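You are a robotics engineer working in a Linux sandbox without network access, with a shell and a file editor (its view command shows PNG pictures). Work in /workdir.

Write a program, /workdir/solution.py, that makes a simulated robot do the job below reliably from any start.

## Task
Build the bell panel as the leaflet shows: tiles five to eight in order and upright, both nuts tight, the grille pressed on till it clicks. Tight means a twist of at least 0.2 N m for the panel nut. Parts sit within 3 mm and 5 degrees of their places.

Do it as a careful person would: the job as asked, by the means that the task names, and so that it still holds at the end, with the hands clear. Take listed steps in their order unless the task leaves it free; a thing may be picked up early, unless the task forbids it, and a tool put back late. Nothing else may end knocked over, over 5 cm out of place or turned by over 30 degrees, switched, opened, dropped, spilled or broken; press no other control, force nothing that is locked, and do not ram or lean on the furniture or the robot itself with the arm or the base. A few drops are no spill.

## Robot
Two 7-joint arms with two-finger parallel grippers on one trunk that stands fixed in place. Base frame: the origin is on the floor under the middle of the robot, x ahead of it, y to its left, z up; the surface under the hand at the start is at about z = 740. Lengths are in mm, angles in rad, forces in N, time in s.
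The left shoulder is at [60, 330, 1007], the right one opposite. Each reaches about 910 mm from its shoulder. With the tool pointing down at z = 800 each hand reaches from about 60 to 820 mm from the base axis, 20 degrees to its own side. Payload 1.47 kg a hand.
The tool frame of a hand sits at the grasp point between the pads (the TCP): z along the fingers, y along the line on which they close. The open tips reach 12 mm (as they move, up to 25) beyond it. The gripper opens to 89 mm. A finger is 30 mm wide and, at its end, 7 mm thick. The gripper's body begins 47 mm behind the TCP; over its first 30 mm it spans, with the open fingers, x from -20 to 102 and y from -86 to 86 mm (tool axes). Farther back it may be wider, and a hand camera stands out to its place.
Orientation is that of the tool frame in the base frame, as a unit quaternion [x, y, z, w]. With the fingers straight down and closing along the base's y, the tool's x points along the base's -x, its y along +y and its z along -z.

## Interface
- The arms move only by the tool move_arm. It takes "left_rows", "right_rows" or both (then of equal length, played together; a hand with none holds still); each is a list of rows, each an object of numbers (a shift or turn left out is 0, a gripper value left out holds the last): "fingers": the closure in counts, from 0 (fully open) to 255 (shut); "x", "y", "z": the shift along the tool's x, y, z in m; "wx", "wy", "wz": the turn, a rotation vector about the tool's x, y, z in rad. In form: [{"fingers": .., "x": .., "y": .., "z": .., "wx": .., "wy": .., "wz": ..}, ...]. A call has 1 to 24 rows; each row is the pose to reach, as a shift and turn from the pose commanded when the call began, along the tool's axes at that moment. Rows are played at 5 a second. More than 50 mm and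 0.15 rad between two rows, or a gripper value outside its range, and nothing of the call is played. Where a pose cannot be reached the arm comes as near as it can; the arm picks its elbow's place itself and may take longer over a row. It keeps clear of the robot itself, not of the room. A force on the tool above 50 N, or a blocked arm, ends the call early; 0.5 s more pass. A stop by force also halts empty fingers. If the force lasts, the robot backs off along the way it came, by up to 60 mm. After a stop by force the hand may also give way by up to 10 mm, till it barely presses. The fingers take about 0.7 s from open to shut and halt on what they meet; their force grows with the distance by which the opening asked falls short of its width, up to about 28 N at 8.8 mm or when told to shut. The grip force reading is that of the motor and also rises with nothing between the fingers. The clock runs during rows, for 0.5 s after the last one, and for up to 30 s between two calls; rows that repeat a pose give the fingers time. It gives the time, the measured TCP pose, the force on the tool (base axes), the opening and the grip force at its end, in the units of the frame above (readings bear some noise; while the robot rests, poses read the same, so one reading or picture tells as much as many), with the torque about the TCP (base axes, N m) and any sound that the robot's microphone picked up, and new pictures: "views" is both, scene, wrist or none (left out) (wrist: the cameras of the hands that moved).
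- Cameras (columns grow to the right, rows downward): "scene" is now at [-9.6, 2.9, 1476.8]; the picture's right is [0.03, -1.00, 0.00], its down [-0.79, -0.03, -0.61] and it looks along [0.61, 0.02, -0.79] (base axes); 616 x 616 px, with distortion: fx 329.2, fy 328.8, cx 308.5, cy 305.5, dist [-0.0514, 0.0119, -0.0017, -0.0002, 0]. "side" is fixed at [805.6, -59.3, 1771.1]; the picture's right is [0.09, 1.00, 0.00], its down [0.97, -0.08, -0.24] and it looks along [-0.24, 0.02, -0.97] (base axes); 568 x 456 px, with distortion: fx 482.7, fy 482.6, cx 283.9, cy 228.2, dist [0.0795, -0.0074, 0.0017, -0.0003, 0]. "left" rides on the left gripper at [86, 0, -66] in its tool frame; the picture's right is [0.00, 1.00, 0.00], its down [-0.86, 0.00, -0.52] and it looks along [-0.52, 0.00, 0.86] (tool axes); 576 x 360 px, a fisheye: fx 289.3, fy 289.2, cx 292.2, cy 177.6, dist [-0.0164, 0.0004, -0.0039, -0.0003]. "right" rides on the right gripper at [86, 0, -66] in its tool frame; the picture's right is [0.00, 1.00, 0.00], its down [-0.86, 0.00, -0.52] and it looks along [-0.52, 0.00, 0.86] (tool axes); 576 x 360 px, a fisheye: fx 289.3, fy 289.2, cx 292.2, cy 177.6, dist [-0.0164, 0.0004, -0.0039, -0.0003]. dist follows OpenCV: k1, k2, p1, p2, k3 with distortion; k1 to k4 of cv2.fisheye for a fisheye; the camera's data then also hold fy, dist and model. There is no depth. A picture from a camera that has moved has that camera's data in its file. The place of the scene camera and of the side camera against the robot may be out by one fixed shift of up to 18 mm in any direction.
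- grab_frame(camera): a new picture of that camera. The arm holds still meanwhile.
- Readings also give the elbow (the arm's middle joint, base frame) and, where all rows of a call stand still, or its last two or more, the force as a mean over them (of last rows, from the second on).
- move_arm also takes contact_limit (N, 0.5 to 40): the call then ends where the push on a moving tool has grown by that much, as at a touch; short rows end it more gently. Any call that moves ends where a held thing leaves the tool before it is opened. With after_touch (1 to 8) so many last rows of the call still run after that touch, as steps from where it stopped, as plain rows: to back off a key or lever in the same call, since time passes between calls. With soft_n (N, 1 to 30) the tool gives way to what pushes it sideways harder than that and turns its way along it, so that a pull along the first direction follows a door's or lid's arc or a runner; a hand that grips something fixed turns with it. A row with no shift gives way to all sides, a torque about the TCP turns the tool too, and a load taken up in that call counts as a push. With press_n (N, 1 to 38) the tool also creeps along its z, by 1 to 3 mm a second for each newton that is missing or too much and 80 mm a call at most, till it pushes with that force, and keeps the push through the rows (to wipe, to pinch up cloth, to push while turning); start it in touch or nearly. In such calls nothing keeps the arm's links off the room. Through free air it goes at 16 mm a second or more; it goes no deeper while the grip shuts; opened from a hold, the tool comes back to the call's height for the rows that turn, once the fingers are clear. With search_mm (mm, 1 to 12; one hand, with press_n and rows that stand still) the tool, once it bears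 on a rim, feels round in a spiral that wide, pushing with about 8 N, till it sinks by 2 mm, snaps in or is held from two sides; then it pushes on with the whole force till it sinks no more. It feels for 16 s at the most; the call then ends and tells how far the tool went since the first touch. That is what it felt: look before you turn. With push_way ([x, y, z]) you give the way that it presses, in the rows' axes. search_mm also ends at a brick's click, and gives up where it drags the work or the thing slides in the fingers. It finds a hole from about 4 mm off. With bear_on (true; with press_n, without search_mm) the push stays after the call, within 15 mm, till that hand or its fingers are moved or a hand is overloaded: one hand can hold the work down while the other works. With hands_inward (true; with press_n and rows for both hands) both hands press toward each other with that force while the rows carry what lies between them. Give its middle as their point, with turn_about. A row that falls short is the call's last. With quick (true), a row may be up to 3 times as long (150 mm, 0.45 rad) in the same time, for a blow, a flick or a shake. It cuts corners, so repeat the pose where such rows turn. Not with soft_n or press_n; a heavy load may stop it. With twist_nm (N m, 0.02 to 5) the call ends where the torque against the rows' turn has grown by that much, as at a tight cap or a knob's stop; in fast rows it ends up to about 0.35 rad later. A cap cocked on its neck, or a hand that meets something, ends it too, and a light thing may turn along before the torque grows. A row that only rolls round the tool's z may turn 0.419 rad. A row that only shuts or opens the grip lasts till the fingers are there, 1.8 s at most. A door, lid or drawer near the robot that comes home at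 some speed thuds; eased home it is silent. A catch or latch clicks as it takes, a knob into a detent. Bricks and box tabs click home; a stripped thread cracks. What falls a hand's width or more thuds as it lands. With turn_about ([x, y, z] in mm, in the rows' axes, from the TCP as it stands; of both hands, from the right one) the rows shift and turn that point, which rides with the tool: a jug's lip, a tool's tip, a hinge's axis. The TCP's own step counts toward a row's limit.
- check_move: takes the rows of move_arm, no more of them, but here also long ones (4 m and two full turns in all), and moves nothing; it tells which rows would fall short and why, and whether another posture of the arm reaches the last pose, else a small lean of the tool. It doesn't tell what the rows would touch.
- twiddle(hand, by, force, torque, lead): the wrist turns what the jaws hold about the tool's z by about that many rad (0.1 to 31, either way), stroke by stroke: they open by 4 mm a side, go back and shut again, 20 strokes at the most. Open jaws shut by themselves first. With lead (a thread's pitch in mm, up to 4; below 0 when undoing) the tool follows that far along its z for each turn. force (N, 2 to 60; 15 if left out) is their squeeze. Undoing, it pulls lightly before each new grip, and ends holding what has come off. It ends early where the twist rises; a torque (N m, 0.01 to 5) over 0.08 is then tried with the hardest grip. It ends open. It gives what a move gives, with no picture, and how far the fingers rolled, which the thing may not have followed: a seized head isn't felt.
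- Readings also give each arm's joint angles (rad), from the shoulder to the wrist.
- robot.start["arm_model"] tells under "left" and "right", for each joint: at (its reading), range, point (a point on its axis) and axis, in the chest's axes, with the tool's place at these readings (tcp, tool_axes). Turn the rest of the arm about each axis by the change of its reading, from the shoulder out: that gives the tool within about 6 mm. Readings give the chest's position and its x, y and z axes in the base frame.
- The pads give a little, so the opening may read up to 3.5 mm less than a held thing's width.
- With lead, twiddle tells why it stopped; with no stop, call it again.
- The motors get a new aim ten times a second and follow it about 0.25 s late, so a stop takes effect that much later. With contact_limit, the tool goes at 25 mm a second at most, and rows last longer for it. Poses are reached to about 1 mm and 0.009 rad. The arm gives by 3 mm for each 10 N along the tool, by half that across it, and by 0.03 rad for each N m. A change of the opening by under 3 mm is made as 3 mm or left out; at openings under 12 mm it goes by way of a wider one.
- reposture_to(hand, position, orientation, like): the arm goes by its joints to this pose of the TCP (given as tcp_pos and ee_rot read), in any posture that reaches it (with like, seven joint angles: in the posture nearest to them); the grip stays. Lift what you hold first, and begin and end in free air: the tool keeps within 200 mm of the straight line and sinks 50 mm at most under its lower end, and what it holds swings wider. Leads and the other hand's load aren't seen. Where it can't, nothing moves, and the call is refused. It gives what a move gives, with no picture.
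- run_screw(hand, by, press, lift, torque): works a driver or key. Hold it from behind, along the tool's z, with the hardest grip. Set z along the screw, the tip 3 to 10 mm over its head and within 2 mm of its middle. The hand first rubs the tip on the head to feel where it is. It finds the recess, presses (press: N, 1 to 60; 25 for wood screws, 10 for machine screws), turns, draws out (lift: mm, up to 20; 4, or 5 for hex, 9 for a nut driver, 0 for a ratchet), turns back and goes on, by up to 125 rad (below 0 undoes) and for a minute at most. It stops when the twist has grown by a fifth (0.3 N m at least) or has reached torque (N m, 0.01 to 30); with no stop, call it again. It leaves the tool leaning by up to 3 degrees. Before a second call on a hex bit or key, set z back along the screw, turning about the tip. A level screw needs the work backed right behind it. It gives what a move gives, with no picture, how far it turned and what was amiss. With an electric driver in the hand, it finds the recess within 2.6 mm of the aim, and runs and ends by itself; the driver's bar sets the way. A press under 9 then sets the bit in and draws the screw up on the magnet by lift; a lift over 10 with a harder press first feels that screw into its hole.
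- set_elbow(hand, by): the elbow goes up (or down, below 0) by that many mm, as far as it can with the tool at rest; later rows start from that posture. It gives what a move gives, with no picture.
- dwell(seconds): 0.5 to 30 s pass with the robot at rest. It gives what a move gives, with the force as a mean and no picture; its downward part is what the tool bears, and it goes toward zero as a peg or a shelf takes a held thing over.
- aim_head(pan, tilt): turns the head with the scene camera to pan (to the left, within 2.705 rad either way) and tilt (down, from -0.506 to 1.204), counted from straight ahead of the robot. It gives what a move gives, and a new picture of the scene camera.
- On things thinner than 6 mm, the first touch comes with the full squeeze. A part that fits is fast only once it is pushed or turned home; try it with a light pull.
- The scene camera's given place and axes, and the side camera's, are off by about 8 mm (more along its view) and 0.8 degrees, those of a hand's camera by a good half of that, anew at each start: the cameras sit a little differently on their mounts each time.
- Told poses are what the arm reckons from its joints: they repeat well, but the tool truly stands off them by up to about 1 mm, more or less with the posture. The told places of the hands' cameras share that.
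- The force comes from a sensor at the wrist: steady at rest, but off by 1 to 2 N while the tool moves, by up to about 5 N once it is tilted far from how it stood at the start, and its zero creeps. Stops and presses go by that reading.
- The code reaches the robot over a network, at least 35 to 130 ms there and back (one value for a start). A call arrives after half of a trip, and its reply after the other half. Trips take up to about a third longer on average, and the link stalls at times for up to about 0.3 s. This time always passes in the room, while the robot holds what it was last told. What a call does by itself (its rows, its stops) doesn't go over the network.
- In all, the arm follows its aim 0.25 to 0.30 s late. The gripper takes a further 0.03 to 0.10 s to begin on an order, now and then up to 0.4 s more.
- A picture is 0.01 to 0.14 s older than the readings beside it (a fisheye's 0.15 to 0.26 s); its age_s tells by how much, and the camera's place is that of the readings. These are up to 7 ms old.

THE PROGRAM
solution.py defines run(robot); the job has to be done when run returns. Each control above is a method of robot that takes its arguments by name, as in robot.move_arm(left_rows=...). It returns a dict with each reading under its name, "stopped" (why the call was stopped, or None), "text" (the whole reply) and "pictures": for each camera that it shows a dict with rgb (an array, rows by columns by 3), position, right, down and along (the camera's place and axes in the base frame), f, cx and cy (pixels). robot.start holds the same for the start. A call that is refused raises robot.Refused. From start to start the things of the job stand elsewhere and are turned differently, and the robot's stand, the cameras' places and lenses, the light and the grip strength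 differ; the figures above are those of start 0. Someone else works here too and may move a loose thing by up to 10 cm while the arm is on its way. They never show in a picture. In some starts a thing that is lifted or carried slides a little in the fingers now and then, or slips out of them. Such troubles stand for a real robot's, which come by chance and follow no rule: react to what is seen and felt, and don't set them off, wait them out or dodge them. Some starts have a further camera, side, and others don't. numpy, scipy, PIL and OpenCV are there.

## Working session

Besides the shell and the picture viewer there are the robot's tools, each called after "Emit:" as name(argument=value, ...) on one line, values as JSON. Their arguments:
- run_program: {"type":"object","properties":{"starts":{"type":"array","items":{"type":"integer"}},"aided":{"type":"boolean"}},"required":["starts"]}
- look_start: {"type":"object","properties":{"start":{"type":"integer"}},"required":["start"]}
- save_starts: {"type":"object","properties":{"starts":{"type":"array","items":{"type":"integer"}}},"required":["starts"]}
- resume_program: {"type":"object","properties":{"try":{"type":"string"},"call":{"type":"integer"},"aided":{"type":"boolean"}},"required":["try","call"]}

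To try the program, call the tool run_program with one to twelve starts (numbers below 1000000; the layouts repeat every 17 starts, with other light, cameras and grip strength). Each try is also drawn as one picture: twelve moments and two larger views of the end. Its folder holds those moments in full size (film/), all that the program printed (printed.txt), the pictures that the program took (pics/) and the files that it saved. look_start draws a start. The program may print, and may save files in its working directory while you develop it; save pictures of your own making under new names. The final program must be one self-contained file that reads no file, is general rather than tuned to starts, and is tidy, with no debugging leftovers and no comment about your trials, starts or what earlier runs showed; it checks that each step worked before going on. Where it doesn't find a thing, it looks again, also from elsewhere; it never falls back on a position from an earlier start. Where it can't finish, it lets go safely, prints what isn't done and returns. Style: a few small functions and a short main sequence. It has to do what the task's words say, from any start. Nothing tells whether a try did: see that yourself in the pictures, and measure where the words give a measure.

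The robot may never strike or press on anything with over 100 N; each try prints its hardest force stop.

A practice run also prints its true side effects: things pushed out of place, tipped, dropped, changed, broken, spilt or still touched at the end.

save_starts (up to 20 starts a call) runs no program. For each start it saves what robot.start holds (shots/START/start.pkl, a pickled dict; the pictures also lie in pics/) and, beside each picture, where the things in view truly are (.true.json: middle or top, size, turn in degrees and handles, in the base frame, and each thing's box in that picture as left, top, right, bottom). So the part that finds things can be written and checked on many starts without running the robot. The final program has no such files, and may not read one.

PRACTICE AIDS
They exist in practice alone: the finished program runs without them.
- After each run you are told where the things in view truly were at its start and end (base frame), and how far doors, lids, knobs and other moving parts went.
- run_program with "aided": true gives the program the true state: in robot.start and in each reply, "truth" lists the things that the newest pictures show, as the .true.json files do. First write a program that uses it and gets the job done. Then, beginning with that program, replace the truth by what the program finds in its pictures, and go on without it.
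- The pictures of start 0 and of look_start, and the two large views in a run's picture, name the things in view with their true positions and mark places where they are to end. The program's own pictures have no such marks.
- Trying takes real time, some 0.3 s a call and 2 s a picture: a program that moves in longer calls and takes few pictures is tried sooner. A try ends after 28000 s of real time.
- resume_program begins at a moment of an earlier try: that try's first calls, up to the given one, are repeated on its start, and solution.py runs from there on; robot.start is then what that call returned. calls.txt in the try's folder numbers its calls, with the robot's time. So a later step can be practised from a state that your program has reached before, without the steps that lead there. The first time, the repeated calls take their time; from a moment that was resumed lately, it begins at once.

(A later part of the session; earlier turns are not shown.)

View /tmp/around.png

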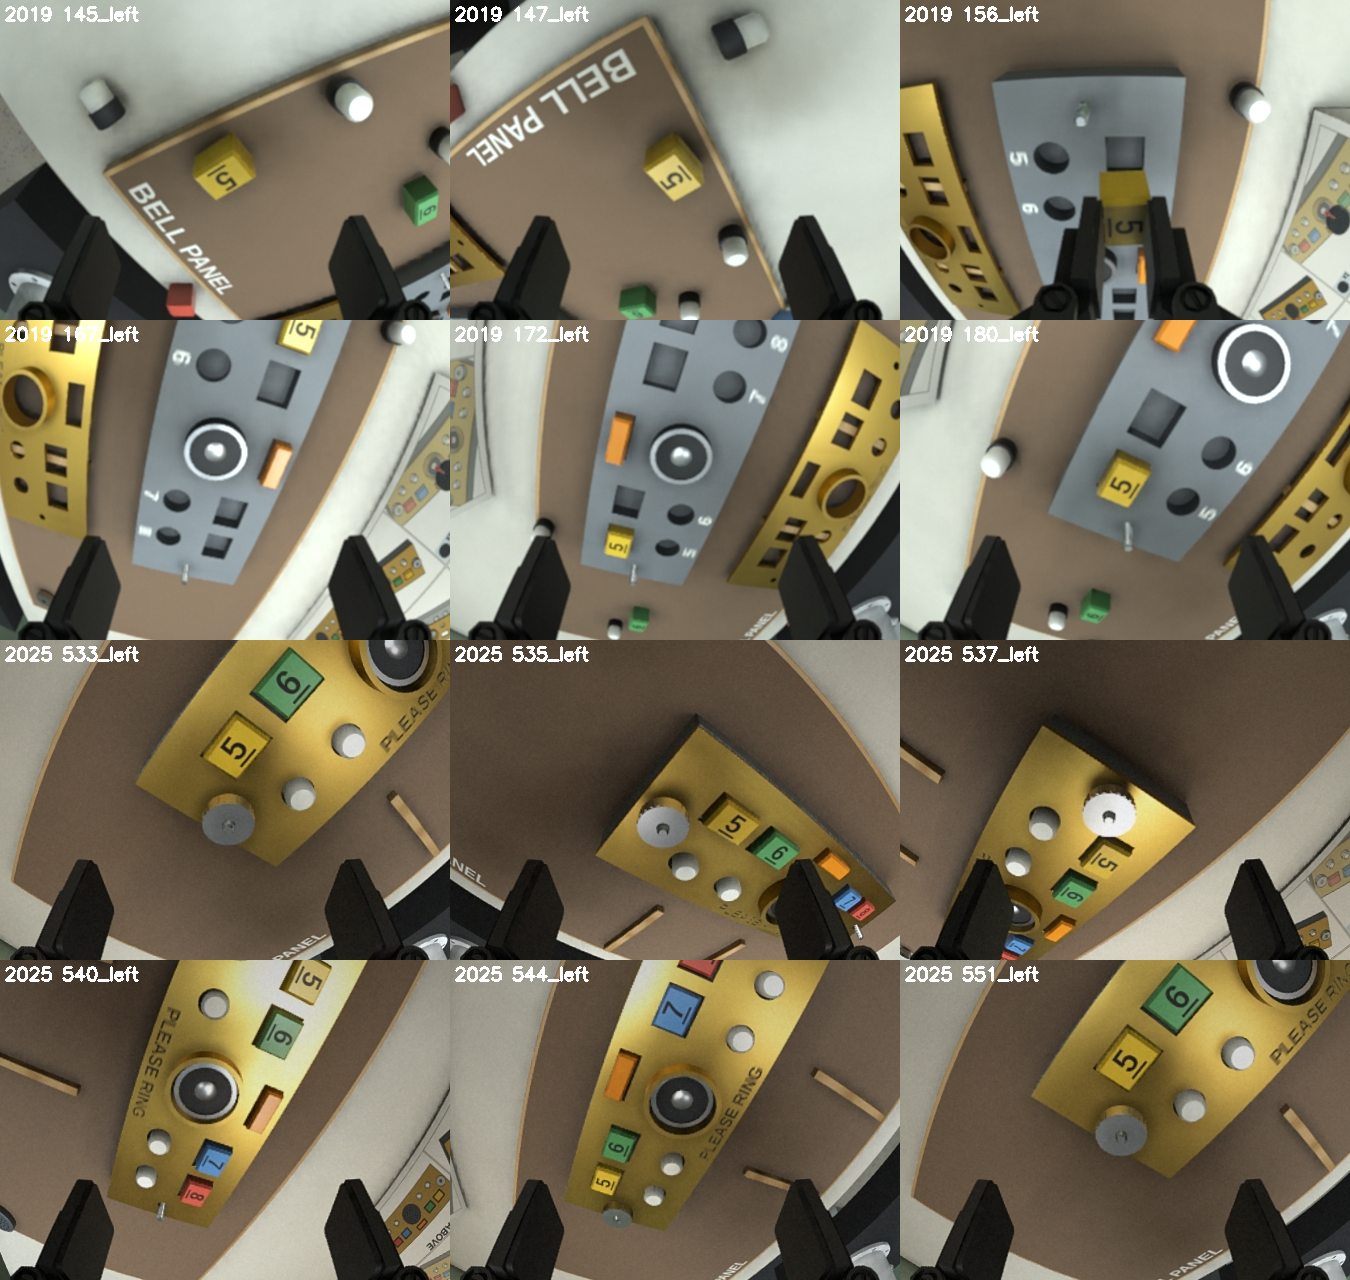

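```bash
cd /workdir && sed -n 157,167p runs/034_start2019/calls.txt | tr '\n' ';'; echo; sed -n 496,506p runs/034_start2025/calls.txt | tr '\n' ';'; cmp solution.py dev/bell_033.py && cat > solution.py <<'E'
def run(robot):
    r = robot.move_arm(left_rows=[{"z": 0.0}], right_rows=[{"z": 0.0}], views="both")
    T = r["truth"]; T = T["things"] if isinstance(T, dict) else T
    print([(t["name"], t.get("centre"), t.get("tilt")) for t in T if t["name"] in ("panel lamp", "door speaker")])
E
```

```text
157 296.5 s move_arm;158 297.8 s reposture_to;159 298.5 s move_arm;160 301.1 s reposture_to;161 301.8 s move_arm;162 304.4 s reposture_to;163 305.1 s move_arm;164 307.7 s reposture_to;165 308.4 s move_arm;166 310.9 s move_arm;167 316.0 s reposture_to;
496 1148.2 s reposture_to;497 1149.0 s move_arm;498 1151.6 s reposture_to;499 1152.3 s move_arm;500 1154.9 s reposture_to;501 1155.7 s move_arm;502 1158.5 s move_arm;503 1161.5 s move_arm;504 1174.0 s twiddle;505 1175.0 s move_arm;506 1186.3 s twiddle;
```

Emit:
resume_program(try="033_start2014", call=175, aided=true)

```text
start 2014: the program ran to its end; ended at 353 s after 1 calls; force stops 0; side effects: none; picture: runs/035_start2014/film.png
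truly, at the start (base frame, mm): door speaker middle [427.0, -187.0, 763.0], turned -163.0 degrees; panel lamp middle [620.0, -324.0, 746.0], turned 140.0 degrees; flat five tile middle [677.0, 431.0, 753.0], turned -85.0 degrees; bell button middle [583.0, 347.0, 765.0], turned -122.0 degrees; flat six tile middle [651.0, 321.0, 763.0], turned -40.0 degrees; bell button middle [708.0, -26.0, 765.0], turned 176.0 degrees; flat seven tile middle [764.0, 54.0, 753.0], turned -68.0 degrees; bell button middle [717.0, 301.0, 765.0], turned 41.0 degrees; flat eight tile middle [611.0, 267.0, 763.0], turned 28.0 degrees; bell button middle [532.0, 306.0, 765.0], turned -119.0 degrees; bell face plate middle [485.0, 50.0, 768.0], turned -90.0 degrees; panel nut middle [551.0, -128.0, 758.0], turned 117.0 degrees; panel nut middle [614.0, -183.0, 758.0], turned -75.0 degrees; speaker grille middle [750.0, -158.0, 755.0], turned 110.0 degrees; brown work board middle [580.0, 50.0, 750.0], turned -90.0 degrees; bell panel case middle [635.0, 50.0, 774.0], turned -90.0 degrees
truly, at the end (base frame, mm): door speaker middle [630.0, 50.0, 775.0], turned -169.0 degrees; panel lamp middle [671.0, 50.0, 775.0], turned -90.0 degrees; flat five tile middle [655.0, 139.0, 775.0], turned -90.0 degrees; bell button middle [583.0, 347.0, 765.0], turned -122.0 degrees; flat six tile middle [651.0, 321.0, 763.0], turned -40.0 degrees; bell button middle [708.0, -26.0, 765.0], turned 176.0 degrees; flat seven tile middle [764.0, 54.0, 753.0], turned -68.0 degrees; bell button middle [717.0, 301.0, 765.0], turned 41.0 degrees; flat eight tile middle [611.0, 267.0, 763.0], turned 28.0 degrees; bell button middle [532.0, 306.0, 765.0], turned -119.0 degrees; bell face plate middle [485.0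, 50.0, 768.0], turned -90.0 degrees; panel nut middle [551.0, -128.0, 758.0], turned 117.0 degrees; panel nut middle [614.0, -183.0, 758.0], turned -75.0 degrees; speaker grille middle [751.0, -158.0, 755.0], turned 110.0 degrees; bell panel case middle [635.0, 50.0, 774.0], turned -90.0 degrees; brown work board middle [580.0, 50.0, 750.0], turned -90.0 degrees
truly, parts that move: letter box door of flat 8 turns from 0 (shut) to 88 (open) degrees: 0 at the start, 0 to 0 on the way, 0 at the end; letter flap of flat 8 turns from 0 (shut) to 80 (open) degrees: -0 at the start, -0 to -0 on the way, -0 at the end; letter box lock of flat 7 turns from 0 (shut) to 90 (open) degrees: 0 at the start, 0 to 0 on the way, 0 at the end; letter box door of flat 7 turns from 0 (shut) to 88 (open) degrees: 0 at the start, 0 to 0 on the way, 0 at the end
[('door speaker', [630.0, 50.0, 775.0], 0), ('panel lamp', [671.0, 50.0, 775.0], 0)]
```

Emit:
resume_program(try="033_start2017", call=175, aided=true)

```text
start 2017: the program ran to its end; ended at 374 s after 1 calls; force stops 0; side effects: none; picture: runs/036_start2017/film.png
truly, at the start (base frame, mm): door speaker middle [686.0, -233.0, 763.0], turned 40.0 degrees; panel lamp middle [553.0, -320.0, 746.0], turned 49.0 degrees; flat five tile middle [596.0, 229.0, 763.0], turned 105.0 degrees; bell button middle [495.0, 366.0, 765.0], turned -15.0 degrees; flat six tile middle [679.0, 191.0, 763.0], turned -93.0 degrees; bell button middle [687.0, 64.0, 765.0], turned 148.0 degrees; flat seven tile middle [380.0, 362.0, 763.0], turned -156.0 degrees; bell button middle [675.0, 348.0, 765.0], turned 30.0 degrees; flat eight tile middle [442.0, 265.0, 763.0], turned 43.0 degrees; bell button middle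 [595.0, 295.0, 765.0], turned 98.0 degrees; bell face plate middle [435.0, 50.0, 768.0], turned -90.0 degrees; panel nut middle [680.0, -24.0, 758.0], turned -74.0 degrees; panel nut middle [422.0, -165.0, 758.0], turned -1.0 degrees; speaker grille middle [361.0, -246.0, 755.0], turned 101.0 degrees; brown work board middle [530.0, 50.0, 750.0], turned -90.0 degrees; bell panel case middle [585.0, 50.0, 774.0], turned -90.0 degrees
truly, at the end (base frame, mm): door speaker middle [580.0, 50.0, 775.0], turned 39.0 degrees; panel lamp middle [622.0, 49.0, 775.0], turned -90.0 degrees; flat five tile middle [606.0, 139.0, 775.0], turned -90.0 degrees; bell button middle [495.0, 366.0, 765.0], turned -16.0 degrees; flat six tile middle [679.0, 191.0, 763.0], turned -93.0 degrees; bell button middle [687.0, 64.0, 765.0], turned 148.0 degrees; flat seven tile middle [380.0, 362.0, 763.0], turned -156.0 degrees; bell button middle [675.0, 348.0, 765.0], turned 30.0 degrees; flat eight tile middle [442.0, 265.0, 763.0], turned 42.0 degrees; bell button middle [595.0, 295.0, 765.0], turned 98.0 degrees; bell face plate middle [435.0, 50.0, 768.0], turned -90.0 degrees; panel nut middle [680.0, -24.0, 758.0], turned -74.0 degrees; panel nut middle [466.0, -113.0, 758.0], turned -4.0 degrees; speaker grille middle [361.0, -246.0, 755.0], turned 101.0 degrees; bell panel case middle [585.0, 50.0, 774.0], turned -90.0 degrees; letter box door of flat 8 middle [392.0, -546.0, 1007.0], turned to 0.0 degrees (shut 0.0, open 88.0)
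truly, parts that move: letter box lock of flat 7 turns from 0 (shut) to 90 (open) degrees: 0 at the start, 0 to 0 on the way, 0 at the end; letter box door of flat 7 turns from 0 (shut) to 88 (open) degrees: 0 at the start, 0 to 0 on the way, 0 at the end; letter box door of flat 8 turns from 0 (shut) to 88 (open) degrees: 0 at the start, 0 to 0 on the way, 0 at the end
[('door speaker', [580.0, 50.0, 775.0], 0), ('panel lamp', [622.0, 49.0, 775.0], 0)]
```

Emit:
resume_program(try="034_start2027", call=175, aided=true)

```text
start 2027: the program ran to its end; ended at 342 s after 1 calls; force stops 0; side effects: none; picture: runs/037_start2027/film.png
truly, at the start (base frame, mm): door speaker middle [549.0, -276.0, 763.0], turned -143.0 degrees; panel lamp middle [461.0, -416.0, 746.0], turned -179.0 degrees; flat five tile middle [473.0, 122.0, 763.0], turned 140.0 degrees; bell button middle [391.0, 310.0, 753.0], turned 10.0 degrees; flat six tile middle [286.0, 154.0, 763.0], turned -8.0 degrees; bell button middle [511.0, 222.0, 765.0], turned 59.0 degrees; flat seven tile middle [245.0, 176.0, 750.0], turned -75.0 degrees; bell button middle [285.0, 287.0, 765.0], turned 0.0 degrees; flat eight tile middle [494.0, 324.0, 750.0], turned -164.0 degrees; bell button middle [572.0, 38.0, 765.0], turned 112.0 degrees; bell face plate middle [335.0, -50.0, 768.0], turned -90.0 degrees; panel nut middle [604.0, -119.0, 753.0], turned 91.0 degrees; panel nut middle [490.0, -226.0, 758.0], turned -122.0 degrees; speaker grille middle [323.0, -311.0, 758.0], turned 0.0 degrees; bell panel case middle [485.0, -50.0, 774.0], turned -90.0 degrees; brown work board middle [430.0, -50.0, 750.0], turned -90.0 degrees
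truly, at the end (base frame, mm): door speaker middle [479.0, -49.0, 775.0], turned -143.0 degrees; panel lamp middle [521.0, -50.0, 775.0], turned -91.0 degrees; flat five tile middle [506.0, 40.0, 775.0], turned -90.0 degrees; bell button middle [391.0, 310.0, 753.0], turned 10.0 degrees; flat six tile middle [505.0, 2.0, 775.0], turned -90.0 degrees; bell button middle [511.0, 222.0, 765.0], turned 59.0 degrees; flat seven tile middle [245.0, 176.0, 750.0], turned -75.0 degrees; bell button middle [285.0, 287.0, 765.0], turned 0.0 degrees; flat eight tile middle [494.0, 324.0, 750.0], turned -164.0 degrees; bell button middle [572.0, 38.0, 765.0], turned 112.0 degrees; bell face plate middle [335.0, -50.0, 768.0], turned -90.0 degrees; panel nut middle [604.0, -119.0, 753.0], turned 91.0 degrees; panel nut middle [490.0, -226.0, 758.0], turned -122.0 degrees; speaker grille middle [323.0, -311.0, 758.0], turned 0.0 degrees; bell panel case middle [485.0, -50.0, 774.0], turned -90.0 degrees; brown work board middle [430.0, -50.0, 750.0], turned -90.0 degrees
truly, parts that move: letter box door of flat 7 turns from 0 (shut) to 88 (open) degrees: 0 at the start, 0 to 0 on the way, 0 at the end; letter flap of flat 7 turns from 0 (shut) to 80 (open) degrees: -0 at the start, -0 to -0 on the way, -0 at the end
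[('door speaker', [479.0, -49.0, 775.0], 0), ('panel lamp', [521.0, -50.0, 775.0], 0)]
```

```bash
cd /workdir && cp dev/bell_033.py solution.py && cmp solution.py runs/034_start2027/solution.py && echo restored && grep -n "open(\|pickle\|truth\|imwrite\|/workdir\|print(" solution.py
```

```text
restored
1477:        print("Stopped:", reason)
1480:    print("Not fitted: " + ", ".join(left) if left else "The bell panel is built.")
```

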